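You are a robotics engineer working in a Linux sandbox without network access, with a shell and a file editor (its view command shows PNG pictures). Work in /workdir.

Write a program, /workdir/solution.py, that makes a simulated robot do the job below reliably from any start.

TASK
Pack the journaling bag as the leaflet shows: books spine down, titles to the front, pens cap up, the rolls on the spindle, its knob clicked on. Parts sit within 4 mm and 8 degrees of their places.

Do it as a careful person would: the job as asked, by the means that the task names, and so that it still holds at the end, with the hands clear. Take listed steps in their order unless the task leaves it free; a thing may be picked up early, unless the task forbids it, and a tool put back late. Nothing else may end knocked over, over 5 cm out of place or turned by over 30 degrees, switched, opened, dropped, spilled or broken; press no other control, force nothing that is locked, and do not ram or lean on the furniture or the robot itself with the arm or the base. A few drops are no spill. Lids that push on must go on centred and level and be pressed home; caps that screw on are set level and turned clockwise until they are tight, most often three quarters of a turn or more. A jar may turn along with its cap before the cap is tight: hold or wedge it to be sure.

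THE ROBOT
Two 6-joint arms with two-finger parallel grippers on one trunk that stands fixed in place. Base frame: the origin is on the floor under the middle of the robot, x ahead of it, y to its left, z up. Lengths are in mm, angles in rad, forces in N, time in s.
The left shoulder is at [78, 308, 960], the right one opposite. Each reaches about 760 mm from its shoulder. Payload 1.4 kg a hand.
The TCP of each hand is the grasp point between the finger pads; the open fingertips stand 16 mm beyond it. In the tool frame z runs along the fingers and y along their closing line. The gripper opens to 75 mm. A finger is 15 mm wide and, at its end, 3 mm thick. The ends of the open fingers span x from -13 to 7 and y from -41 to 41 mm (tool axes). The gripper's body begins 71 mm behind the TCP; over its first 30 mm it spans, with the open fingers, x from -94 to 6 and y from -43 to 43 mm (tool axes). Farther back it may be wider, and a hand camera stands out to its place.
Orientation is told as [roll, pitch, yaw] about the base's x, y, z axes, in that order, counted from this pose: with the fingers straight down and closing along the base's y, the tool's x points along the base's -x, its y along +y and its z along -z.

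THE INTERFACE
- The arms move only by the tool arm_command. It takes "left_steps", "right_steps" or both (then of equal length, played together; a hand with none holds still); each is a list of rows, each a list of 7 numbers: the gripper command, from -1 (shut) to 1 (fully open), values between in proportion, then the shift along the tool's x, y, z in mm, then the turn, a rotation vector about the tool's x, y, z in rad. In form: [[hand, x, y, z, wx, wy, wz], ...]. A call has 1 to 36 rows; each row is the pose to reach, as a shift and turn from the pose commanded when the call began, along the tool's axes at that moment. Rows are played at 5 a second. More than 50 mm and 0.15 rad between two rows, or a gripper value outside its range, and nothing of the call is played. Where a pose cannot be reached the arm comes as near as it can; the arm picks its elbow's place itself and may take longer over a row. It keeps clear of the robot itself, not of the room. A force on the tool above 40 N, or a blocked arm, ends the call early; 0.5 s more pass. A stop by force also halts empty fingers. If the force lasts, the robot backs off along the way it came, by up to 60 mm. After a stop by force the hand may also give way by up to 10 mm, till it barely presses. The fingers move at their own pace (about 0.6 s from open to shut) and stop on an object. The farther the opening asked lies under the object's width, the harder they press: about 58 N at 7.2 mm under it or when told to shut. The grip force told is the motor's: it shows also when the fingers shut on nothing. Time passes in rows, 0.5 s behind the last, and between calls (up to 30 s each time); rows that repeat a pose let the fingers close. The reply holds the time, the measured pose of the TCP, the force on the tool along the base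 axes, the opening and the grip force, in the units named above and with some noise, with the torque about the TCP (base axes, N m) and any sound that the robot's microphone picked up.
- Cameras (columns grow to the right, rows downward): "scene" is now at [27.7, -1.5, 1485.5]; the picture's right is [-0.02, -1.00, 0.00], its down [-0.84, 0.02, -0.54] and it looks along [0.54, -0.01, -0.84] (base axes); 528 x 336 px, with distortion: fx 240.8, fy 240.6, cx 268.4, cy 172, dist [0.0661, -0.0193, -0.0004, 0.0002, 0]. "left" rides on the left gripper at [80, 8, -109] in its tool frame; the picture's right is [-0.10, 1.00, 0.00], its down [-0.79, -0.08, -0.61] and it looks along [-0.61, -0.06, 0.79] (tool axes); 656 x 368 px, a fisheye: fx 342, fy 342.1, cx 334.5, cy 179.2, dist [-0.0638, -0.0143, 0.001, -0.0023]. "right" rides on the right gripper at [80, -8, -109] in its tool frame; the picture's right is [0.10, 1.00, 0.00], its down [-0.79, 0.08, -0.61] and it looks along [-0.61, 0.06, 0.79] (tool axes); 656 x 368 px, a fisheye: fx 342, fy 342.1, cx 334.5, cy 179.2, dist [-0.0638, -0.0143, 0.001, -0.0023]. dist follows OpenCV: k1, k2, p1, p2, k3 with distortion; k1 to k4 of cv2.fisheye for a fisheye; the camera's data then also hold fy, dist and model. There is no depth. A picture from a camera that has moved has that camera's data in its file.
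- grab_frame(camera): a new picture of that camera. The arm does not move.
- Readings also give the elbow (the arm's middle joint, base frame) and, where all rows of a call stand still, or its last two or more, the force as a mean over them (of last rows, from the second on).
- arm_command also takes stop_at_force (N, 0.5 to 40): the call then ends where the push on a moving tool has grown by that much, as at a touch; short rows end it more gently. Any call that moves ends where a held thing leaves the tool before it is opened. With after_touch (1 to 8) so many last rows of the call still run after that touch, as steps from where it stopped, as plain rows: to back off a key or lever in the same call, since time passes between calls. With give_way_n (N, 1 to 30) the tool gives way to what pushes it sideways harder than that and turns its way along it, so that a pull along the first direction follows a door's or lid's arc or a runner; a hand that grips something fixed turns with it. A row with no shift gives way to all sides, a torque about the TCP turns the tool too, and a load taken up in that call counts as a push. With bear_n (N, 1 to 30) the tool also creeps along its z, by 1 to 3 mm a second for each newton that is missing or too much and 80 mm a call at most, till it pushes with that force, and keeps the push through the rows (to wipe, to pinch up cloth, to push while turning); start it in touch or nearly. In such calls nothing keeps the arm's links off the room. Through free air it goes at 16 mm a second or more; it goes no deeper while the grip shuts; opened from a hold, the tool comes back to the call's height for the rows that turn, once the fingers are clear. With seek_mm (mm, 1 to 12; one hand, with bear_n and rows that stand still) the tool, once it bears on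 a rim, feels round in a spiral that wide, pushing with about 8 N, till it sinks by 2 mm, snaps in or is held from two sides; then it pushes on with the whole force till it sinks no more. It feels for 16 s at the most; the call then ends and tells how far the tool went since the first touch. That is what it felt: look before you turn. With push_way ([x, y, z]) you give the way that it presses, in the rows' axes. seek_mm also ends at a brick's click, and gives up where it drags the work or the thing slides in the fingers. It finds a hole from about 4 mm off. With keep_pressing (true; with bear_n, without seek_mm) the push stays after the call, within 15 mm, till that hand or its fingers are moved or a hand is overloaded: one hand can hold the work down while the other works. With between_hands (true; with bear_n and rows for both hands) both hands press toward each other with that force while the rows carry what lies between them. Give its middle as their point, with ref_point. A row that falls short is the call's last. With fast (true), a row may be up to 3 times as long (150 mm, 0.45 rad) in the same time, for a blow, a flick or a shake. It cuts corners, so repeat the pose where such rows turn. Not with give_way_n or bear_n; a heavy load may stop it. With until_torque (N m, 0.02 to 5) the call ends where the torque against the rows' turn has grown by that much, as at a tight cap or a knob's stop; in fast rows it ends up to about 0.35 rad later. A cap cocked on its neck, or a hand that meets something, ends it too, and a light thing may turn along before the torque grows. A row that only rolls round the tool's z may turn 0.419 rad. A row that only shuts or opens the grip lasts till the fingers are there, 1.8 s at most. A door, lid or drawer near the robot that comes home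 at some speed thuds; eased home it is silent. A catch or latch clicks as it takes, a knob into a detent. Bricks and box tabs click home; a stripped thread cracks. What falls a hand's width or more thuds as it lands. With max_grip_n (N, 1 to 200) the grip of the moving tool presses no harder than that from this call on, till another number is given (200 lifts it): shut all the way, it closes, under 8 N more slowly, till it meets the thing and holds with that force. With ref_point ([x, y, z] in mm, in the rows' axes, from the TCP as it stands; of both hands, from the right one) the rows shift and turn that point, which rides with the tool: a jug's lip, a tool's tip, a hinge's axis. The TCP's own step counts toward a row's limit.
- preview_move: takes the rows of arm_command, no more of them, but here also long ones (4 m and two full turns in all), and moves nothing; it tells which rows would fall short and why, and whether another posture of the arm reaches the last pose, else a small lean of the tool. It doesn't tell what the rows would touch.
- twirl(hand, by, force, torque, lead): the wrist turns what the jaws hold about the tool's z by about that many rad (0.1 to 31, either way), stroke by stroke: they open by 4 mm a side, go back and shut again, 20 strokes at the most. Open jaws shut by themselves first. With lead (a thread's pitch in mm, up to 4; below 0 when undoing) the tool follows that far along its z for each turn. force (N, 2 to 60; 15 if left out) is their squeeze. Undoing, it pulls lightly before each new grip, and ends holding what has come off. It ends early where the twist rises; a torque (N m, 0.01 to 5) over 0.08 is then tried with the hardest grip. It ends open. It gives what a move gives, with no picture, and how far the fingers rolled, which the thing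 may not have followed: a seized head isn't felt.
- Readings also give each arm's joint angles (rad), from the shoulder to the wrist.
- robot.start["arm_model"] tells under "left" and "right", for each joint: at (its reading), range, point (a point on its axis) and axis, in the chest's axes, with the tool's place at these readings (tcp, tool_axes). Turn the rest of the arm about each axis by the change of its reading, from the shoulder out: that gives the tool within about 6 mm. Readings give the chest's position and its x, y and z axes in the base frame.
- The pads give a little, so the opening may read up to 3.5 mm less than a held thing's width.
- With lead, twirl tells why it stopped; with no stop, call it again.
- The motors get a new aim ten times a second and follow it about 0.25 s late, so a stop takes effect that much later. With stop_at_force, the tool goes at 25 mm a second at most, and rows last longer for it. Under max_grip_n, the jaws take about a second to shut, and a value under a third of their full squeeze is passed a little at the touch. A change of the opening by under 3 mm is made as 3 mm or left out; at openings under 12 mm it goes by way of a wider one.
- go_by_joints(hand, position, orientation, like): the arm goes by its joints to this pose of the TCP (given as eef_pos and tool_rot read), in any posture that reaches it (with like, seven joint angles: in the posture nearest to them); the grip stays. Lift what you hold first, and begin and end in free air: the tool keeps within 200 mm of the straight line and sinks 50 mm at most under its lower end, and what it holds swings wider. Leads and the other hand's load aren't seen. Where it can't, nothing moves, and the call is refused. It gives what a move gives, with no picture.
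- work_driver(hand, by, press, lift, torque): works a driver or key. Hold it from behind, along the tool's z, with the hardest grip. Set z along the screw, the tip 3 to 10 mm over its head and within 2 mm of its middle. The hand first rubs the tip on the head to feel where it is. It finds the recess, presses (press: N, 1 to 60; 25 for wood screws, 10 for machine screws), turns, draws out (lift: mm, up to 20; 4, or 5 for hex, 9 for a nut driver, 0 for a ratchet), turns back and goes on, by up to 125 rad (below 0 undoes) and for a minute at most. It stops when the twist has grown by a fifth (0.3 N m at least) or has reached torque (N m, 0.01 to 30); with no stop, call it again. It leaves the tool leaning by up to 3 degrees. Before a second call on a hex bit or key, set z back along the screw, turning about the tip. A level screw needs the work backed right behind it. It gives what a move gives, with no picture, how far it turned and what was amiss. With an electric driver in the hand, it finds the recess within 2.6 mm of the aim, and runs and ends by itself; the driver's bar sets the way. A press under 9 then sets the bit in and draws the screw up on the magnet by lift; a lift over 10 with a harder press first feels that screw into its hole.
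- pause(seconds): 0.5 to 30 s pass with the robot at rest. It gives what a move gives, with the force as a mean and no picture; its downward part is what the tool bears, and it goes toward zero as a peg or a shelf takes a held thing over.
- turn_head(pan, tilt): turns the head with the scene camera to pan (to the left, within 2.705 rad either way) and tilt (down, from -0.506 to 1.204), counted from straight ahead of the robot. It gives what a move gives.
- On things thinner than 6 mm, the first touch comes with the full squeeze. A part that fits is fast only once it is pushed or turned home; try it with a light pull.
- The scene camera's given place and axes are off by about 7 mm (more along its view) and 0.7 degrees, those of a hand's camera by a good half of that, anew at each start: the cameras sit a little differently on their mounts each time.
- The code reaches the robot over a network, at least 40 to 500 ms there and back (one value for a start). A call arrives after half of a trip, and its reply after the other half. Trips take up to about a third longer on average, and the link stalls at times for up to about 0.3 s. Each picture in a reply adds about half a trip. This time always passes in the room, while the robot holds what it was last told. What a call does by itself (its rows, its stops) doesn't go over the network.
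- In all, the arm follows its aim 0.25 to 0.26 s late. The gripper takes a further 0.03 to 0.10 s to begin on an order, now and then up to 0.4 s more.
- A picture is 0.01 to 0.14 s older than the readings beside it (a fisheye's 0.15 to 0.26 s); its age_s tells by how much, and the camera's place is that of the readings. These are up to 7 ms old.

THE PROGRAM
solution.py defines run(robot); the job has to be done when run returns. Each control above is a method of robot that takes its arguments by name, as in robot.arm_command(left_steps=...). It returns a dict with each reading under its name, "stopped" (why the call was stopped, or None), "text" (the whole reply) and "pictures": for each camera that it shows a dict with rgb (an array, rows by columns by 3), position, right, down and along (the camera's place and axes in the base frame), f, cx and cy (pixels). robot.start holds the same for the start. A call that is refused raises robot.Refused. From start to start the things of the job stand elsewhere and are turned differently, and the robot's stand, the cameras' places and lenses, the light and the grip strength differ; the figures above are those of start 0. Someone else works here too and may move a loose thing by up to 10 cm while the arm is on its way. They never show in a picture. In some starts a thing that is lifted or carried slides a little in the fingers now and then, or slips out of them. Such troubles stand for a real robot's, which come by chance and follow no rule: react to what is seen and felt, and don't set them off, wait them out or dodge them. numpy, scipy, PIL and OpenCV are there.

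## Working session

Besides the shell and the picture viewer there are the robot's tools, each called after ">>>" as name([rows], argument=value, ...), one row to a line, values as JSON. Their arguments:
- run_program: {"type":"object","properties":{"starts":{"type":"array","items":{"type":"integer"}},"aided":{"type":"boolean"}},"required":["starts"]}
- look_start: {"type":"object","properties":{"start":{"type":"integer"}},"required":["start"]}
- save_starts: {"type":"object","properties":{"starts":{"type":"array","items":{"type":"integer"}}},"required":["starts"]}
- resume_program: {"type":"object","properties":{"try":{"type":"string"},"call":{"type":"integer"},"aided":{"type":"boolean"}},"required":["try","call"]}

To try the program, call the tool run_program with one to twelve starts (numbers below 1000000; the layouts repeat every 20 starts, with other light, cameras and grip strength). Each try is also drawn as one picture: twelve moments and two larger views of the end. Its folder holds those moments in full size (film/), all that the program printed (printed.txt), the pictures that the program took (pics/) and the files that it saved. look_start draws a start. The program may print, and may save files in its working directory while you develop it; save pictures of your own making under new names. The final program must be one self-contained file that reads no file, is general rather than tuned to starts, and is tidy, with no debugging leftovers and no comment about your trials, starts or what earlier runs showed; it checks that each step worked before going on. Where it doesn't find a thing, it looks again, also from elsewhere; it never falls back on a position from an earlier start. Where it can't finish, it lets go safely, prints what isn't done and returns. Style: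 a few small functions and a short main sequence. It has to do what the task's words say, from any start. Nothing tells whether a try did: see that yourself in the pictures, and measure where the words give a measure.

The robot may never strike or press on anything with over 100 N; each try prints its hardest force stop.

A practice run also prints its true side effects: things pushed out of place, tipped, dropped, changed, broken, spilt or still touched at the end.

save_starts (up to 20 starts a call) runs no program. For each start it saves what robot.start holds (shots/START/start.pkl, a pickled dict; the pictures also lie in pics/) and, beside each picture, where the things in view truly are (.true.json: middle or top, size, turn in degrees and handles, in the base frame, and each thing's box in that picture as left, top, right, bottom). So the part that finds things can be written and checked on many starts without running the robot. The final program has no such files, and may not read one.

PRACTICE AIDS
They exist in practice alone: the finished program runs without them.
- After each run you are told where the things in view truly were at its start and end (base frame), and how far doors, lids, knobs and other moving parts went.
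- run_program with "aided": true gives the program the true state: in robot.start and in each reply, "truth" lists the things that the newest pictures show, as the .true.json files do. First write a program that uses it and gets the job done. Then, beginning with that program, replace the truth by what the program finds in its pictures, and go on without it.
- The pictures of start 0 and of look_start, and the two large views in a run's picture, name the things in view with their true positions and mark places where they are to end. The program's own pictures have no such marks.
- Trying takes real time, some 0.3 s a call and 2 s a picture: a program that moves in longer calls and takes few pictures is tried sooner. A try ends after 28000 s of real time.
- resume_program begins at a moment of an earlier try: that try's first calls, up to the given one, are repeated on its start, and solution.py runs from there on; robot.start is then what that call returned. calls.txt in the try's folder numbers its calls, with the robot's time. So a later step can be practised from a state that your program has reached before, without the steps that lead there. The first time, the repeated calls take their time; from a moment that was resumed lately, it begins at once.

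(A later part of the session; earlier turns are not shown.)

```bash
cd /workdir && cat src/p9_job.py
```

```text
# ---------------------------------------------------------------- planning a part's way

ASKEW = pose_of([(0, 0, 0, *tip, turn) for tip in ((0, 0), (0.15, 0), (-0.15, 0), (0, 0.15), (0, -0.15)) for turn in (0, 0.25, -0.25)])


@dataclass
class Plan:
    """Which arm takes a part, with the tool's pose in the part's axes and the width gripped, and where to."""
    cost: float
    arm: Arm
    grip: np.ndarray
    width: float
    place: Place


def turned(pose, turns):
    return pose @ spin(2, np.arange(turns) * 2 * np.pi / turns)


def depth_of(part):
    """How deep a part stands in its hole."""
    if part.carrier is None:
        return 0
    return max({'bag': DECK_Z, 'rack': RACK_Z, 'block': BLOCK_Z}[part.carrier.name] - part.local[2, 3], 0)


def rate_picks(room, arm, part, pose, depth):
    """Where a loose part is hard to get at, the fingers may come out of square: it turns with them as they shut."""
    grips, poses = grips_for(part.shape), turned(pose, places()[part.name].turns)
    costs, square, _ = rate_holds(arm, grips, poses, room.obstacles(part), depth, 12)
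    if depth or part.shape.round or (costs + grips.costs).min() < 5:
        return costs, square
    poses = poses[:, None] @ shift(z=part.shape.high[2] - 12) @ ASKEW @ shift(z=12 - part.shape.high[2])
    others, askew, _ = rate_holds(arm, grips, poses.reshape(-1, 4, 4), room.obstacles(part), 0, 16)
    return np.minimum(costs, others + 3), np.where((costs <= others + 3)[:, None, None], square, askew)


def rate_puts(room, arm, part, place, grips):
    gaps = [gap for gap in (0, 5, 10, 16, 22) if gap <= place.depth / 2]
    poses = turned(room.things[place.carrier].pose @ place.pose, place.turns)
    return rate_holds(arm, grips, poses, room.obstacles(part), place.depth, 5, gaps)


def stations(room, part):
    """Where a part can be set down on its way: where it came from, or on a free place on top of the rack."""
    if part.name in homes():
        return [homes()[part.name]]
    spots = [shift(x, y, RACK_Z) for x in (-60, 0, 60) for y in (-38.5, 0, 37.5)]
    balls = lambda spot: np.c_[apply(room.things['rack'].pose @ spot, [(0, 0, 30)]), 28]
    turns = places()[part.name].turns
    return [Place('rack', spot @ spin(2, np.pi / 2), 0, turns) for spot in spots if clearance(balls(spot), room.blocks(part)) > 0]


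def plan_move(room, part, place):
    """The next move of a part: straight to its place, or to a station if that makes the way much easier."""
    grips = grips_for(part.shape)
    picks = {arm: rate_picks(room, arm, part, part.pose, depth_of(part)) for arm in room.arms}
    puts = {arm: rate_puts(room, arm, part, place, grips)[0] for arm in room.arms}

    def plan_for(arm, target, costs):
        costs = costs + grips.costs + picks[arm][0]
        best = costs.argmin()
        return Plan(costs[best], arm, inverse(part.pose) @ picks[arm][1][best] @ grips.poses[best], grips.widths[best], target)

    plans = [plan_for(arm, place, puts[arm]) for arm in room.arms]
    for station in stations(room, part) if min(plan.cost for plan in plans) > 7 and part.name not in homes() else ():
        pose = room.things[station.carrier].pose @ station.pose
        onward = min([(grips.costs + rate_picks(room, arm, part, pose, 0)[0] + puts[arm]).min()
                      for arm in room.arms if puts[arm].min() < 30], default=np.inf)
        plans += [plan_for(arm, station, rate_puts(room, arm, part, station, grips)[0] + onward + 3)
                  for arm in room.arms if picks[arm][0].min() < 30]
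    return min(plans, key=lambda plan: plan.cost)


# ---------------------------------------------------------------- taking a part

def confirm(room, arm, *things):
    """Look with a hand at what it holds and at some things, which have to be where they are thought to be."""
    missed = room.look(arm, *things, *filter(None, [arm.held])).missed
    for thing in things:
        if thing in missed:
            raise Missed(thing)


def slide(arm, pose, height, pace, touching=False):
    """Move the tool straight up or down to a height above a pose."""
    start = arm.true_pose(arm.meant)[2, 3] - pose[2, 3]
    heights = np.linspace(start, height, int(abs(height - start) / 8) + 2)
    arm.follow(column(arm, pose, heights[1:]), pace, touching)


def widest(room, arm, part, pose, openings, spare):
    """The first of some openings that leaves the fingers room to spare at and above a pose, or else the last."""
    joints, obstacles = column(arm, pose, (0, 15, 30, 45)), room.obstacles(part)[1:]
    roomy = [clearance(arm_balls(arm, joints, opening), obstacles).min() > spare for opening in openings[:-1]]
    return min(openings[np.argmax(roomy + [True])], WIDE_OPEN)


def pinched(arm, part):
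    """A part's pose in the tool's axes once the fingers have centred it and set it square to themselves."""
    local = inverse(arm.pose) @ part.pose
    across = unit(local[1, :3] * (1, 1, 0))
    across = local[:3, :3] @ (across if part.shape.round else across.round())
    turn = unit(np.cross(across, (0, 1, 0))) * np.arccos(min(across[1], 1))
    local = shift(z=PAD) @ pose_of(np.r_[0, 0, 0, turn]) @ shift(z=-PAD) @ local
    return shift(y=-local[1, 3]) @ local


def reach(room, part, plan):
    """Bring the open fingers down round a part."""
    arm = plan.arm
    arm.asked = widest(room, arm, part, part.pose @ plan.grip, plan.width + np.array([30, 22, 16]), 6)
    room.go(arm, part.pose @ plan.grip)
    if part not in room.look(arm, part).shown and part not in room.just_found:
        raise Missed(part)
    for leniency in (1, 1, 2):
        slide(arm, part.pose @ plan.grip, 0, 14)
        room.look(arm, part)
        miss = apply(inverse(part.pose @ plan.grip) @ arm.pose, [(0, 0, PAD)])[0] - (0, 0, PAD)
        if (np.abs(miss) < leniency * np.array([3, 4, 4])).all():
            return
        slide(arm, part.pose @ plan.grip, 12, 14)
    raise Mishap(f'the fingers do not get round the {part.name}')


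def take(room, part, plan):
    """Grip a part and lift it clear of its hole."""
    arm, depth, local = plan.arm, depth_of(part), pinched(plan.arm, part)
    arm.set_grip(0, max_grip_n=20 if part.name in (*ROLLS, 'eraser') else 200)
    if not max(1, plan.width - 6) < arm.opening < plan.width + 4:
        raise Mishap(f'the grip on the {part.name} has failed', part)
    if part.name == 'eraser':       # it gives in the grip
        part.shape = part.shape.moved(np.diag(np.r_[((arm.opening + 0.4) / plan.width) ** np.abs(local[1, :3]).round(), 1]))
    part.rest = part.carrier, part.local
    part.put(local, adjoint(inverse(local)) * (0.8, 0.2, 0.8, 0.003, 0.012, 0.003), arm)
    arm.held, arm.gripped = part, arm.opening
    slide(arm, arm.true_pose(arm.meant), depth + 15, 10)
    confirm(room, arm)


# ---------------------------------------------------------------- setting a part into its place

LEAN, SET_BACK = 0.14, 3.0          # how far a part leans about each axis to enter its hole, and how far back its foot lands
BOOK_LEAN, BOOK_SET_BACK = 0.09, 5.0        # the same along a book
BEAR = 3.0                          # the force that a foot bears down with
# The pulls on a foot, toward the hole and across.
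DRAW = np.array([(2.7, 0), (2.7, 1), (2.7, -1), (2.7, 0)])
CIRCLE = np.array([(0, -1.8), (-1.8, 0), (0, 1.8), (0.5, 0)])


def choose_entry(insertion):
    """How a part is to lean, where its foot is to land and which way it is drawn then, so that one edge of it leads
    into the hole. A book dips one end well into its slot. The knob has the hole itself, and leans the other way.
    Ways that have been tried are less welcome."""
    part, arm, options = insertion.part, insertion.arm, []
    most = np.full(2, -LEAN) if part.name == 'knob' else LEAN * np.minimum(1, 20 / insertion.foot)
    shares = (0,) if part.name in ROLLS else (1, 0.7, 0.45, 0.2, 0)
    for angle, share in itertools.product(np.arange(1, 9, 1 if part.shape.round else 2) * np.pi / 4, shares):
        way = np.array([np.cos(angle), np.sin(angle)])
        lean, landing = np.sqrt(2) * share * most * way, -SET_BACK * insertion.firmness * share ** 0.6 * way
        if part.name in BOOKS:
            lean[0], landing[0] = BOOK_LEAN * np.sign(way[0]), -BOOK_SET_BACK * np.sign(way[0])
        joints, forced = insertion.reach_for(lean, [(*landing, 8, 1), (*-0.3 * landing, 0, 1.1)])
        cost = np.exp((2 - insertion.room_at(joints).min()) / 2) + np.exp(-arm.leeway(joints).min() / 0.05) + 15 * forced.max()
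        cost += 0.5 * sum(np.allclose(way, other) for other in insertion.tried)
        options.append((2 * share ** 0.7 - cost + RANDOM.uniform(0, 0.2), lean, landing, way))
    return best_first(options)[0][1:]


class Insertion:
    """A held part on its way into a place."""
    UPRIGHT = np.zeros(2)

    def __init__(self, room, arm, place):
        self.room, self.arm, self.part, self.carrier = room, arm, arm.held, room.things[place.carrier]
        held = Grips(inverse(self.part.local)[None], np.array([arm.opening]), np.zeros(1))
        (self.cost,), (pose,), (self.gap,) = rate_puts(room, arm, self.part, place, held)
        self.seat, self.depth = inverse(self.carrier.pose) @ pose, place.depth
        self.foot = np.ptp(self.part.shape.skin[self.part.shape.skin[:, 2] < 1, :2], axis=0)
        self.firmness, self.tried = 1.5 if self.part.name == 'knob' else 1, []

    @property
    def mouth(self):
        return self.carrier.pose @ self.seat @ shift(z=self.depth)

    @property
    def tool(self):
        """The tool's pose with the part's foot in the hole's mouth."""
        return self.mouth @ inverse(self.part.local)

    @property
    def offset(self):
        return (inverse(self.mouth) @ self.part.pose)[:3, 3]

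    def reach_for(self, lean, stages):
        """Reach for some stages: the place of the foot over the mouth, and the share of the lean."""
        stages = np.array(stages, float)
        poses = self.mouth @ pose_of(np.c_[stages[:, :3], np.outer(stages[:, 3], (-lean[1], lean[0], 0))])
        return reach_for(self.arm, poses @ inverse(self.part.local), self.part.local[:3, 3], LEANS)

    def joints_for(self, lean, stages):
        return self.reach_for(lean, stages)[0]

    def room_at(self, joints):
        """The room left round the hand and the part, but for its foot."""
        balls = arm_balls(self.arm, joints, self.arm.opening, self.part)
        return clearance(balls[:, balls[-1, :, 2] > self.mouth[2, 3] + 12], [self.room.clutter, *self.room.blocks()])

    def push(self, lean, stages, pace, driven=False):
        """Go through some stages in touch; each ends with the force that the foot is to push with."""
        joints, forces = self.joints_for(lean, stages), np.array(stages, float)[:, 4:] @ self.mouth[:3, :3].T
        leads = self.arm.give(joints, self.part.local[:3, 3], forces)
        self.arm.follow(joints + leads, pace, touching=True, drive=leads[-1] * driven)

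    def hover(self, lean, landing):
        """Line the part up on the side where it has most room, and bring it down to just above its landing."""
        heights, above = np.linspace(max(self.offset[2], 14), 14, 4), max(9, 7 + np.abs(lean) @ self.foot / 2)
        ways = [[(*aside, height, 0) for height in heights] for aside in grid(*[(0, -6, 6)] * 2)]
        way = min(ways, key=lambda way: np.exp(-self.room_at(self.joints_for(lean, way)) / 4).mean() + 0.006 * np.hypot(*way[0][:2]))
        for _ in range(3):
            if np.linalg.norm(self.offset[:2] - way[0][:2]) > max(2.5, self.room_at(self.joints_for(lean, way)).min() - 4):
                self.arm.follow(self.joints_for(lean, way[:1]), 7)
        self.arm.follow(self.joints_for(lean, way + [(*landing, above, 1)]), 7)
        confirm(self.room, self.arm, self.carrier)
        return self.offset[2] < above + 9

    def draw(self, lean, way, pulls, bear):
        """Pull at the part's foot, some way and across it."""
        pulls = self.firmness * np.array(pulls) @ [way, way[::-1] * (-1, 1)]
        self.push(lean, [(0, 0, -2, 1, *pull, -bear) for pull in pulls], 5, driven=True)

    def enter(self):
        """Set the part's foot on the hole, draw it across until it drops in, and right the part. Tells whether it went in.
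        A book is not pressed down till then, since it would turn in the fingers and jam."""
        lean, landing, way = choose_entry(self)
        self.tried.append(way)
        if not self.hover(lean, landing):
            return False
        bear = BEAR * self.firmness
        early = 0 if self.part.name in BOOKS else bear
        self.push(lean, [(*landing, height, 1, 0, 0, -force) for height, force in ((3, 0), (-2, 0), (-2, early))], 3)
        if lean.any():
            self.draw(lean, way, DRAW, early)
        else:
            confirm(self.room, self.arm, self.carrier)
            way = unit(-self.offset[:2])
            for pulls in (2 / 3 * DRAW, CIRCLE):
                if self.offset[2] > -4:
                    self.draw(lean, way, pulls, bear)
        self.push(lean, [(0, 0, -4, 0, *0.4 * bear * way * lean.any(), -bear), (0, 0, -9, 0, 0, 0, -1 - bear)], 5)
        return self.offset[2] < -min(self.depth / 2, 12)

    def sink(self):
        """Push the part down as far as the hand can go with it. Tells whether it is deep enough to drop home."""
        for extra in (0 if self.gap else 5, 12, 20):
            slide(self.arm, self.tool, self.gap - self.depth - extra, 6, touching=True)
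            if self.offset[2] < self.gap - self.depth + 4:
                return True
        return self.offset[2] + self.depth < min(self.gap + 9, max(self.depth / 2, 9))

    def press(self, force):
        self.push(self.UPRIGHT, [(0, 0, -self.depth, 0, 0, 0, -force)], 5)

    def click(self):
        """Press the part on a little harder each time. Tells whether it was heard to snap on, or else holds against a light pull."""
        with contextlib.suppress(Mishap):
            for force in np.arange(8, 31, 2.5):
                if not self.part.snapped and np.linalg.norm(self.offset[:2]) < 6:
                    self.press(force)
        self.press(0.5)
        if not self.part.snapped:
            seated = self.offset[2]
            for force in (-2, -4.5):
                if self.offset[2] < seated + 4:
                    self.press(force)
            self.part.snapped = self.offset[2] < seated + 4
            self.press(0)
        return self.part.snapped

    def carry_out(self):
        self.room.go(self.arm, self.tool)
        confirm(self.room, self.arm, self.carrier)
        for _ in range(6):
            entered = not self.depth or self.enter() or self.part.snapped
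            if entered and (self.click() if self.part.name == 'knob' and self.depth else self.sink()):
                return
            slide(self.arm, self.tool, max(12, self.offset[2] + 15), 7, touching=True)
            self.part.loosen(0.3 * self.room.doubt(self.part))
        raise Mishap(f'the {self.part.name} does not go in', self.carrier)


def release(room, arm):
    """Open the fingers as wide as there is room for, and lift them clear."""
    arm.set_grip(widest(room, arm, arm.held, arm.pose, arm.opening + np.array([20, 14, 10, 7]), 2))
    arm.unload()
    slide(arm, arm.true_pose(arm.meant), 50, 12)


def put(room, insertion):
    """Set a held part into a place, let go of it and see how it stands; a knob that holds needs no look."""
    insertion.carry_out()
    arm, part, carrier = insertion.arm, insertion.part, insertion.carrier
    if insertion.depth:
        room.stand(part, carrier, insertion.seat)
    else:
        room.stand(part, None, carrier.pose @ insertion.seat)
    release(room, arm)
    if not part.snapped:
        confirm(room, arm, carrier, part)


def is_packed(part):
    place = places()[part.name]
    if not part.found or part.carrier is None or part.carrier.name != place.carrier:
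        return False
    if part.name == 'knob':
        return part.snapped
    error = inverse(place.pose) @ part.local
    return np.linalg.norm(apply(error, [part.shape.centre])[0] - part.shape.centre) < 3.5 and error[2, 2] > np.cos(np.radians(7))


# ---------------------------------------------------------------- the job

TRIES = 10
HOPELESS = 30       # a move that costs more than this would hit something
STACK = [*ROLLS, 'knob']


def recover(room, mishap):
    """Get the hands clear after a mishap, and give up the place of the thing that is in doubt."""
    print(f'Trying again: {mishap}.')
    for arm in room.arms:
        if arm.has_dropped:
            room.lose(arm.held)
            arm.unload()
    if mishap.thing:
        room.lose(mishap.thing)
    for arm in room.arms:
        if not arm.parked:
            if not arm.held and not arm.asked:
                arm.set_grip(arm.opening + 12)
            with contextlib.suppress(Mishap):
                slide(arm, arm.pose, 80, 12, touching=True)
            arm.sync()


def to_station(room, part):
    insertions = [Insertion(room, part.carrier, station) for station in stations(room, part)]
    if not insertions:
        raise Mishap(f'there is no place to set the {part.name} down')
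    return min(insertions, key=lambda insertion: insertion.cost)


def pack(room, part):
    """Bring a part to its place in the bag, by way of a station if need be. Tells whether it is there."""
    plan, failures = None, 0
    for _ in range(TRIES):
        try:
            room.find_again(part)
            if is_packed(part):
                return True
            if part.carrier not in room.arms:
                plan, failures = plan_move(room, part, places()[part.name]), 0
                if plan.cost > HOPELESS:
                    return False
                reach(room, part, plan)
                take(room, part, plan)
            insertion = Insertion(room, plan.arm, plan.place)
            put(room, insertion if failures < 2 and insertion.cost < HOPELESS else to_station(room, part))
        except Mishap as mishap:
            failures += not isinstance(mishap, Missed)
            recover(room, mishap)
    return is_packed(part)


def put_back(room, arm):
    """Get rid of a part that can't be packed: into a station, or else set down where it was picked up."""
    part = arm.held
    with contextlib.suppress(Mishap):
        room.find_again(part)
        put(room, to_station(room, part))
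    if arm.held:
        carrier, local = part.rest
        tool = (local if carrier is None else carrier.pose @ local) @ inverse(part.local)
        with contextlib.suppress(Mishap):
            room.go(arm, tool)
            slide(arm, tool, 0, 7, touching=True)
        room.lose(part)
        with contextlib.suppress(Mishap):
            release(room, arm)


def pack_all(room, names):
    """Pack some parts in their order. Those that can't be packed for now are returned."""
    left = []
    for name in names:
        if name in STACK and set(left) & set(STACK) or not pack(room, room.things[name]):
            left.append(name)
        for arm in room.arms:
            if arm.held:
                put_back(room, arm)
    return left


def find_all(room):
    """Find everything. What is learnt from a carrier that is moved meanwhile is wrong, so then it starts afresh."""
    for _ in range(4):
        try:
            views = room.survey()
        except Mishap as mishap:
            recover(room, mishap)
        else:
            return room.find_parts([room.things[name] for name in places() if name not in homes()], views)
    raise Mishap('the things can not be made out')


def run(robot):
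    room, left = Room(robot), list(places())
    try:
        find_all(room)
        left = pack_all(room, pack_all(room, left))
        for arm in room.arms:
            room.park(arm)
    except Mishap as mishap:
        print(f'Giving up: {mishap}.')
    print('Not packed: ' + ', '.join(left) if left else 'The bag is packed.')
```

```bash
cd /workdir && cat src/p6_arms.py && cat dev/hook.py && cat dev/s75.py dev/s78.py
```

```text
# ---------------------------------------------------------------- driving an arm

JOINT_RANGE = np.array([[-2.5, -1.45, 0.45, -1.41, 0.1, -1.98], [2.9, 2.0, 2.9, 1.41, 3.04, 1.98]])
FRICTION = np.array([4, 15, 9, 7, 6, 6]) / 1000     # how far each joint trails its command
SAG = np.array([10, 20, 15, 30, 30, 15]) / 1000      # the most that it hangs back beyond that
STIFFNESS = np.array([80, 80, 80, 10, 10, 10])       # N m per rad
STRETCH = np.array([0, -0.5, 1, -0.5, 0, 0])         # with a straight elbow, the joints move the tool least this way
CAMERA_SPREAD = np.array([2, 2, 4, 0.005, 0.005, 0.005])
WIDE_OPEN = 75.0
PAD = 8.0           # the middle of the finger pads lies this far beyond the TCP


class Mishap(Exception):
    """A step did not go as it should; `thing` is the one whose place is in doubt since."""

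    def __init__(self, message, thing=None):
        super().__init__(message)
        self.thing = thing


class Missed(Mishap):
    """A thing is not where it was thought to be."""

    def __init__(self, thing):
        super().__init__(f'the {thing.name} is not where it was', thing)


def way_along(poses):
    """The way gone along a row of poses; a turn counts as at the end of a long lever."""
    steps = step_of(inverse(poses[:-1]) @ poses[1:])
    return np.r_[0, np.cumsum(np.maximum(np.linalg.norm(steps[:, :3], axis=1), 330 * np.linalg.norm(steps[:, 3:], axis=1)))]


class Arm(ArmModel):
    """An arm with its gripper and camera. The joint angles last commanded, `aim`, lead those
    that are meant by the `trail` of friction and by the `sag` that is left."""

    def __init__(self, robot, belief, name):
        super().__init__(belief, 1 if name == 'right' else -1)
        self.robot, self.name, self.parked, self.mate = robot, name, False, None
        self.held, self.gripped, self.slipped = None, 0.0, False
        self.note(robot.start)
        self.mount = inverse(forward(self.side, self.joints)) @ given_pose(robot.start['pictures'][name])
        self.camera = Node(belief, self.mount, CAMERA_SPREAD, self)
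        self.asked = WIDE_OPEN
        self.sync()

    @property
    def shape(self):
        return gripper_shape(self.side, round(self.opening, 1))

    @property
    def meant(self):
        return self.aim - self.trail - self.sag

    @property
    def range(self):
        """The joints' range as they read it; the wrist's stop lies where it truly is."""
        return JOINT_RANGE - np.eye(6)[3] * max(self.errors[3], -0.04)

    @property
    def has_dropped(self):
        return self.slipped and not self.held.snapped

    def leeway(self, joints):
        return np.minimum(joints - self.range[0], self.range[1] - joints).min(-1)

    def sync(self):
        """Set the robot's command, which rows count from, to where the arm is."""
        self.aim, self.trail, self.sag, self.astray = self.joints, np.zeros(6), np.zeros(6), True
        position, orientation, like = [self.reply[f'{self.name}_{key}'] for key in ('eef_pos', 'tool_rot', 'joint angles')]
        with contextlib.suppress(self.robot.Refused):
            self.note(self.robot.go_by_joints(hand=self.name, position=position, orientation=orientation, like=like))
            self.astray, self.trail = False, self.aim - self.joints

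    def forget(self):
        self.absorb(self.USUAL - self.errors)
        self.belief.fade(self.slots, self.SPREAD)
        self.camera.put(self.mount, CAMERA_SPREAD, self)

    def unload(self):
        self.held.shape = self.held.free_shape
        self.held, self.slipped = None, False
        self.trail, self.sag = self.aim - self.joints, np.zeros(6)

    def note(self, reply):
        reading = shift(*reply[self.name + '_eef_pos'])
        reading[:3, :3] = Rotation.from_euler('xyz', reply[self.name + '_tool_rot']).as_matrix()
        self.read(reading @ DOWN)
        self.reply, self.opening = reply, reply[self.name + '_gripper_width']
        self.force = np.array(reply[self.name + '_force'])
        if self.held:
            self.slipped |= self.opening < 0.6 * self.gripped or 'left the tool' in (reply['stopped'] or '')
            self.held.snapped |= self.held.name == 'knob' and any(sound in str(reply.get('heard')) for sound in ('snap', 'click'))

    def play(self, path, **options):
        """Command joint angles row by row, with more rows where a step is too long. Tells whether all were played."""
        path = np.vstack([self.aim, path])
        while len(long := np.flatnonzero(np.diff(way_along(forward(self.side, path))) > 48)):
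            path = np.insert(path, long + 1, (path[long] + path[long + 1]) / 2, axis=0)
        for rows in np.array_split(path[1:], (len(path) + 34) // 36):
            steps = step_of(inverse(forward(self.side, self.aim)) @ forward(self.side, rows))
            steps = np.c_[np.full(len(rows), self.asked / WIDE_OPEN * 2 - 1), steps]
            try:
                self.note(self.robot.arm_command(**{self.name + '_steps': steps.tolist()}, **options))
            except self.robot.Refused as refusal:
                raise Mishap(f'a move was refused ({refusal})') from refusal
            self.aim, stopped, fell_short = rows[-1], self.reply['stopped'], 'out of reach' in self.reply['text']
            if stopped or fell_short or self.astray:
                self.sync()
            if stopped:         # this resets the other arm's command, too
                self.mate.note(self.reply)
                self.mate.sync()
            if stopped or fell_short:
                return False
        return True

    def paced(self, path, pace):
        """Rows along a path of joint angles, `pace` apart, that start and end gently."""
        path = np.vstack([self.meant, path])
        way = way_along(forward(self.side, path)) + 1e-6 * np.arange(len(path))
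        count = int(way[-1] / pace) + 3
        speed = np.minimum(np.minimum(np.arange(count), np.arange(count)[::-1]) + 1, 3)
        return np.stack([np.interp(np.cumsum(speed) / speed.sum() * way[-1], way, joint) for joint in path.T], 1)

    def follow(self, path, pace=32.0, touching=False, drive=0.0):
        """Go along a path of joint angles, with each joint led by as much as it trails, the way it moves or
        is driven. Unless the tool is to touch something, it has to get there, and what it falls short by is learnt."""
        rows, leads = self.paced(np.clip(path, *self.range), pace), []
        for move in np.diff(np.vstack([self.meant, rows]), axis=0):
            self.trail = np.clip(self.trail + 3 * move + drive, -FRICTION, FRICTION)
            leads.append(self.trail + self.sag)
        rows = rows + leads
        played = self.play(np.vstack([rows, rows[-1]]))
        if self.has_dropped:
            raise Mishap(f'the {self.held.name} has slipped out')
        if not played and not (self.held and self.held.snapped):
            raise Mishap(f'the {self.name} arm was stopped')
        if not touching:
            if np.linalg.norm((forward(self.side, self.meant) - forward(self.side, self.joints))[:3, 3]) > (32 if self.held else 22):
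                raise Mishap(f'the {self.name} arm is held up')
            idle = STRETCH * np.exp(-(2 * self.joints[2] - 0.5) ** 2) / (STRETCH @ STRETCH)
            lag = self.aim - self.joints - idle * ((self.meant - self.joints) @ STRETCH)
            self.trail = np.where(np.abs(self.trail) < FRICTION, np.clip(lag - self.sag, -FRICTION, FRICTION), self.trail)
            self.sag = np.clip(self.sag + 0.75 * (lag - self.trail - self.sag), -SAG, SAG)
            self.trail = lag - self.sag

    def give(self, joints, point, forces):
        """How far the command has to lead the joints for a point of the tool to push with some forces."""
        spots = apply(forward(self.side, joints[:, None] + 1e-3 * np.eye(7, 6, -1)), [point])[..., 0, :]
        return dot(spots[:, 1:] - spots[:, :1], forces[:, None]) / STIFFNESS

    def set_grip(self, opening, **options):
        self.asked = float(np.clip(opening, 0, WIDE_OPEN))
        self.play(np.tile(self.aim, (3, 1)), **options)

    def photo(self):
        picture = self.robot.grab_frame(camera=self.name)['pictures'][self.name]
        self.read(given_pose(picture) @ inverse(self.mount))
        return picture


# ================================================================ development hook
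import pickle, time, traceback, sys, os
np.set_printoptions(suppress=True, linewidth=170, precision=1)
LOG = []; REAL = {}; SHOTS = []; LASTFIT = []; STATE = {}
NOTES = open('notes.txt', 'w') if 'run_path' in __name__ else sys.stdout
def say(*a): print(f'[{len(LOG)}]', *a, flush=True, file=NOTES)
class Spy:
    def __init__(s, robot): s.r, s.start, s.Refused = robot, robot.start, robot.Refused
    def __getattr__(s, name):
        if name.startswith('__'): raise AttributeError(name)
        def call(**kw):
            t0 = time.time(); r = getattr(s.r, name)(**kw); REAL[name] = REAL.get(name, 0) + time.time() - t0
            slim = dict(r)
            if 'pictures' in r: slim['pictures'] = {k: {**p, 'rgb': None} for k, p in r['pictures'].items()}
            LOG.append((name, kw, slim)); s.last = r
            for line in r.get('text', '').split('\n'):
                if any(w in line.lower() for w in ('sound', 'click', 'thud', 'heard', 'microphone', 'left the', 'slip', 'leant')): say('TEXT', line[:200])
            if r.get('stopped'): say('STOPPED', r['stopped'])
            return r
        return call
    def __reduce__(s): return (int, (0,))
def wrap(owner, name, after=None, before=None):
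    old = getattr(owner, name) if not isinstance(owner, dict) else owner[name]
    def new(*a, **k):
        if before: before(*a, **k)
        r = old(*a, **k)
        if after: after(r, *a, **k)
        return r
    setattr(owner, name, new) if not isinstance(owner, dict) else owner.__setitem__(name, new)
wrap(Room, 'fit', lambda fit, *a: LASTFIT.append(fit))
def after_track(ok, room, view, camera, thing):
    if not SHOTS or SHOTS[-1]['call'] != len(LOG): SHOTS.append(dict(call=len(LOG), fits={}))
    s = SHOTS[-1]; fit = LASTFIT[0] if len(LASTFIT) == 1 or LASTFIT[-1].quality < LASTFIT[0].quality else LASTFIT[-1]
    s['fits'][thing.name] = (fit.quality, fit.length, max([f.step for f in LASTFIT if f.quality > 0.9 * fit.quality] or [fit.step], key=np.linalg.norm), LASTFIT[0].quality); LASTFIT.clear()
    s['camera'] = camera.pose; s['poses'] = {t.name: t.pose for t in room.known()}; s['arms'] = [(a.side, a.opening, a.pose) for a in room.arms]
wrap(Room, 'track', after_track)
def fits(named=()): return ' '.join(f"{n[:6]}:{f'{q0:.2f}>' if q > q0 * 1.07 else ''}{q:.2f}/{l:.0f}/{np.linalg.norm(st[:3]):.1f}" for n, (q, l, st, q0) in SHOTS[-1]['fits'].items() if l > 60 or n in named)
wrap(Room, 'look', lambda r, room, arm, *p: say('  look', arm.name[0], fits([t.name for t in p])))
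wrap(globals(), 'appraise', lambda r, views, shape, pose, scene: r[0] > 0.25 and say('  appraise', len(views), f'{shape.radius:.0f} {r[0]:.2f}', r[1][:2, 3]))
wrap(globals(), 'retrace', lambda r, views, shape, pose: r[0] > 0.25 and say('  retrace', len(views), f'{r[0]:.2f}', r[1][:2, 3]))
wrap(Room, 'find_parts', lambda r, room, parts, views, *a: [say('found' if t.found else 'MISSING', t.name, t.pose[:2, 3], np.degrees(heading(t.pose)).round()) for t in parts])
wrap(globals(), 'plan_move', lambda p, room, part, place: say('PLAN', part.name, p.arm.name, f'{p.cost:.1f} w{p.width:.0f}', p.grip[:3, 3], p.grip[:3, 2], p.place.carrier, p.place.pose[:2, 3]))
wrap(globals(), 'take', lambda r, room, part, plan, *a: say('taken', f'{plan.arm.opening:.1f}', step_of(inverse(plan.grip) @ inverse(part.local)) * (1, 1, 1, 57, 57, 57)))
def offs(i): s = step_of(inverse(i.mouth) @ i.part.pose); return f'xyz {s[:3]} deg {np.degrees(s[3:])} F {i.arm.force}'
wrap(Insertion, '__init__', lambda r, i, *a: say('insertion', f'cost {i.cost:.1f} gap {i.gap}'))
ENTRIES = []
def state(i): return np.r_[step_of(inverse(i.mouth) @ i.part.pose), i.arm.force]
wrap(Insertion, 'hover', lambda r, i, lean, landing: (say('   hover', landing, np.degrees(lean), offs(i)), ENTRIES[-1].update(lean=lean, landing=landing, steps=[state(i)], joints=i.arm.joints, local=i.part.local, mouth=i.mouth, side=i.arm.side)))
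wrap(Insertion, 'push', lambda r, i, lean, stages, *a, **k: (say('   push', np.array(stages[-1], float), offs(i)), ENTRIES[-1].setdefault('steps', []).append(state(i))))
wrap(Insertion, 'enter', lambda r, i: (say('ENTER', i.part.name, r), ENTRIES[-1].update(ok=r)), lambda i: ENTRIES.append(dict(name=i.part.name, carrier=i.carrier.name, call=len(LOG), P=(LEAN, SET_BACK, BEAR, *DRAW[1]))))
wrap(Insertion, 'sink', lambda r, i: say('SINK', i.part.name, r, offs(i)))
wrap(Insertion, 'click', lambda r, i: say('CLICK', r, offs(i)))
wrap(globals(), 'slide', lambda r, arm, pose, height, pace, touching=False: touching and say('   slide', height, f'{(arm.pose - pose)[:3, 3]}', arm.force))
wrap(globals(), 'recover', None, lambda room, m: say('MISHAP', m))
def after_pack(ok, room, part):
    e = step_of(inverse(places()[part.name].pose) @ part.local); say('PACKED' if ok else 'FAILED', part.name, e[:3], np.degrees(e[3:5])); dump()
wrap(globals(), 'pack', after_pack, lambda room, part: (say('=====', part.name), checkpoint(room)))
wrap(globals(), 'sameness', lambda r, *a: say(f'  sameness {r:.3f}'))
def register():
    import types
    m = types.ModuleType('<run_path>'); m.__dict__.update(globals()); sys.modules['<run_path>'] = m
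def checkpoint(room):
    if 'run_path' in __name__:
        register(); keep = room.clutter.points, {n: (t.shape, t.free_shape) for n, t in room.things.items()}; room.clutter.points = None
        for t in room.things.values(): t.shape = t.free_shape = None
        pickle.dump(room, open(f'ck_{len(LOG)}.pkl', 'wb')); room.clutter.points = keep[0]
        for n, t in room.things.items(): t.shape, t.free_shape = keep[1][n]
def restore(robot, folder, call):
    register(); room = pickle.load(open(f'/workdir/runs/{folder}/ck_{call}.pkl', 'rb'))
    room.robot = robot; LOG.extend([None] * call); room.clutter.points = Clutter().points
    shapes = {'leaflet': leaflet_shape(), 'bag': bag_shape(), 'rack': rack_shape(), 'block': block_shape()} | part_shapes()
    for n, t in room.things.items(): t.shape = t.free_shape = shapes[n]
    for a in room.arms: a.robot = robot
    return room
def dump():
    if 'run_path' in __name__: pickle.dump(dict(start={k: v for k, v in STATE['start'].items() if k != 'pictures'}, log=LOG, shots=SHOTS, entries=ENTRIES), open('log.pkl', 'wb'))
_run = run
def run(robot):
    spy = Spy(robot); t0 = time.time(); STATE['start'] = robot.start
    try: globals().get('experiment', _run)(spy)
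    except BaseException: print("CRASH"); traceback.print_exc(file=NOTES)
    print(f'end real {time.time() - t0:.0f}s cpu {time.process_time():.0f}s rss {__import__("resource").getrusage(0).ru_maxrss // 1000}', {k: round(v) for k, v in REAL.items()})
    dump()
import pickle,sys,glob,numpy as np,re
sys.path.insert(0,'/workdir/dev')
np.set_printoptions(suppress=True,linewidth=200,precision=1)
src=''.join(open(f).read() for f in sorted(glob.glob('/workdir/src/p[0-9]*.py')))
exec(src)
for d in sorted(glob.glob('/workdir/runs/02[123]_start*')):
    try: L=pickle.load(open(d+'/log.pkl','rb'))['log']
    except Exception as e: continue
    notes=open(d+'/notes.txt').read()
    for m in re.finditer(r'\[(\d+)\] ENTER knob True',notes):
        c=int(m.group(1))
        for k in range(c,c+5):
            name,kw,r=L[k]
            if name!='arm_command': continue
            h='left' if 'left_steps' in kw else 'right'
            rows=np.array(kw[h+'_steps']); prev=L[k-1][2]
            R=Rotation.from_euler('xyz',prev[h+'_tool_rot']).as_matrix()@DOWN[:3,:3]
            n=len(rows); st=re.search(r'row (\d+)',r['stopped'] or '')
            row=int(st.group(1)) if st else n
            print(d[-10:],k+1,h[0],'rows',n,'stop',row if st else '-','cmd',R@rows[row-1,1:4],'end',R@rows[-1,1:4],'rot',np.degrees(np.linalg.norm(rows[row-1,4:])).round(1),'moved',np.array(r[h+'_eef_pos'])-prev[h+'_eef_pos'],'F',np.array(r[h+'_force']),r.get('heard'),'dt %.1f'%(r['time_s']-prev['time_s']),'q2 %.2f'%r[h+'_joint angles'][3])
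            if st or r.get('heard'): break
from show import *
np.set_printoptions(precision=1)
def trace(D,h,c0,c1):
    side=1 if h=='right' else -1; cmd=None
    def rd(r):
        T=shift(*r[h+'_eef_pos']); T[:3,:3]=Rotation.from_euler('xyz',r[h+'_tool_rot']).as_matrix(); return T@DOWN
    for k,(name,kw,r) in enumerate(D['log']):
        if name=='go_by_joints' and kw['hand']==h:
            cmd=shift(*kw['position']); cmd[:3,:3]=Rotation.from_euler('xyz',kw['orientation']).as_matrix(); cmd=cmd@DOWN
        if name=='arm_command' and h+'_steps' in kw:
            cmd=cmd@pose_of(kw[h+'_steps'][-1][1:])
        if c0<=k+1<=c1 and name!='grab_frame':
            T=rd(r); print(k+1,name,list(kw)[0],len(kw.get(h+'_steps',[])),'cmd',cmd[:3,3],'read',T[:3,3],'lag mrad',(backward(side,cmd)-backward(side,T))*1000,'q',backward(side,T).round(2).tolist(),r[h+'_force'],r['stopped'])
if __name__=='__main__':
    a=sys.argv; trace(load(a[1],a[2]),a[3],int(a[4]),int(a[5]))
```

```bash
cd /workdir && sed -n '/^\[18[5-9]\]/,/^\[218\]/p' runs/024_start98/notes.txt | cut -c1-200 | head -70; sed -n 190,204p runs/024_start98/calls.txt | cut -c1-250
```

```text
[186]   look l knob:0.44/235/0.8
[189]   look l knob:0.42/205/2.0
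[189] taken 16.5 [ 2.5 -0.1 -0.6  0.   0.7 -0.2]
[189] insertion cost 0.5 gap 0
[191]   look l bag:0.48/847/0.6 block:0.57/374/0.4 knob:0.43/196/2.0 leafle:0.34>0.39/435/9.3 peg st:0.47>0.50/114/0.5
[193]   look l bag:0.52/753/0.8 block:0.54/245/0.3 knob:0.41/209/1.2 leafle:0.32>0.36/400/6.8 peg st:0.46>0.52/99/3.1
[193]    hover [-0.  -4.5] [ -0.  -11.3] xyz [-2.4 -4.4 11.9] deg [11.2 -0.1 -0. ] F [ 1.3 -1.5  0.5]
[194]    push [-0.  -4.5 -2.   1.   0.   0.  -4.5] xyz [-1.1 -5.3 -3.5] deg [11.4  0.2  0.1] F [-0.9  0.1  6.8]
[195]    push [ 0.   0.  -2.   1.   0.   4.1 -4.5] xyz [-1.1  2.3 -7.8] deg [12.   0.6  0.1] F [-2.  -0.5  3.5]
[196]    push [ 0.   0.  -9.   0.   0.   0.  -5.5] xyz [  2.8  -1.2 -11.6] deg [ 0.2  0.2 -0. ] F [-3.   2.8  7.6]
[196] ENTER knob True
[197]    push [  0.   0. -10.   0.   0.   0.  -8.] xyz [  0.8  -0.6 -12.6] deg [0.1 0.2 0. ] F [ 1.  -0.9  8.1]
[198] STOPPED stopped in row 8 (left hand): the arm was blocked; the commanded pose is now the measured one
[201]    push [  0.    0.  -10.    0.    0.    0.   -0.5] xyz [ 0.6  1.  -9.3] deg [ 0.2 -0.1 -0.1] F [-3.2  2.6  0.9]
[202]    push [  0.   0. -10.   0.   0.   0.   2.] xyz [ 1.2  2.3 -5.2] deg [ 0.6 -0.5 -0.1] F [ 0.4  0.3 -1.4]
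[203]    push [  0.   0. -10.   0.   0.   0.   0.] xyz [ 0.1  1.2 -9.4] deg [ 0.3 -0.2 -0.1] F [-0.6 -0.6  1.1]
[203] CLICK False xyz [ 0.1  1.2 -9.4] deg [ 0.3 -0.2 -0.1] F [-0.6 -0.6  1.1]
[204]    slide 12 [ 1.  -0.2 12. ] [ 2.2 -2.1  0.2]
[206]   look l bag:0.43/610/0.2 block:0.58/191/0.5 knob:0.38/215/1.0 leafle:0.31>0.34/380/5.9 peg st:0.45>0.51/94/1.4
[206]    hover [-3.2 -3.2] [-8. -8.] xyz [-5.  -4.7  6.3] deg [ 7.  -7.2  0.1] F [ 2.1 -2.2 -0.5]
[207]    push [-3.2 -3.2 -2.   1.   0.   0.  -4.5] xyz [-5.1 -5.2 -4.3] deg [ 7.6 -7.8  0.3] F [-1.9  2.4  4.9]
[208]    push [ 0.   0.  -2.   1.   2.9  2.9 -4.5] xyz [ 1.9  0.5 -7.4] deg [ 8.3 -8.5 -0.2] F [0.7 0.2 2.9]
[209]    push [ 0.   0.  -9.   0.   0.   0.  -5.5] xyz [ -1.6   1.8 -11.3] deg [ 0.4 -0.1  0.1] F [ 1.1 -2.1  7.5]
[209] ENTER knob True
[210]    push [  0.   0. -10.   0.   0.   0.  -8.] xyz [ -1.4   0.7 -12.7] deg [0.1 0.1 0.2] F [-1.1  0.9  7.8]
[211] STOPPED stopped in row 8 (left hand): the arm was blocked; the commanded pose is now the measured one
[214]    push [  0.    0.  -10.    0.    0.    0.   -0.5] xyz [ 0.9  0.8 -9.4] deg [ 0.3 -0.1  0. ] F [-0.7  0.   1. ]
[215]    push [  0.   0. -10.   0.   0.   0.   2.] xyz [ 1.8  2.  -5.7] deg [ 0.6 -0.3 -0.1] F [-0.9  1.2 -0.6]
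[216]    push [  0.    0.  -10.    0.    0.    0.    4.5] xyz [12.5 19.6 31.6] deg [ 6.3 -3.5 -0.3] F [-1.6  2.2 -1.2]
[217]    push [  0.   0. -10.   0.   0.   0.   0.] xyz [ 2.7  4.4 -1.1] deg [ 1.5 -0.6 -0.1] F [-1.3  2.3  2.1]
[217] CLICK False xyz [ 2.7  4.4 -1.1] deg [ 1.5 -0.6 -0.1] F [-1.3  2.3  2.1]
[218]    slide 13.890996763486442 [-0.4  0.2 14.8] [ 1.9 -0.2 -0.6]
190 481.3 s arm_command
191 481.6 s grab_frame
192 485.9 s arm_command
193 485.9 s grab_frame
194 491.9 s arm_command
195 496.4 s arm_command
196 501.8 s arm_command
197 504.1 s arm_command
198 506.8 s arm_command
199 507.6 s go_by_joints
200 508.4 s go_by_joints
201 510.0 s arm_command
202 512.1 s arm_command
203 514.2 s arm_command
204 516.2 s arm_command
```

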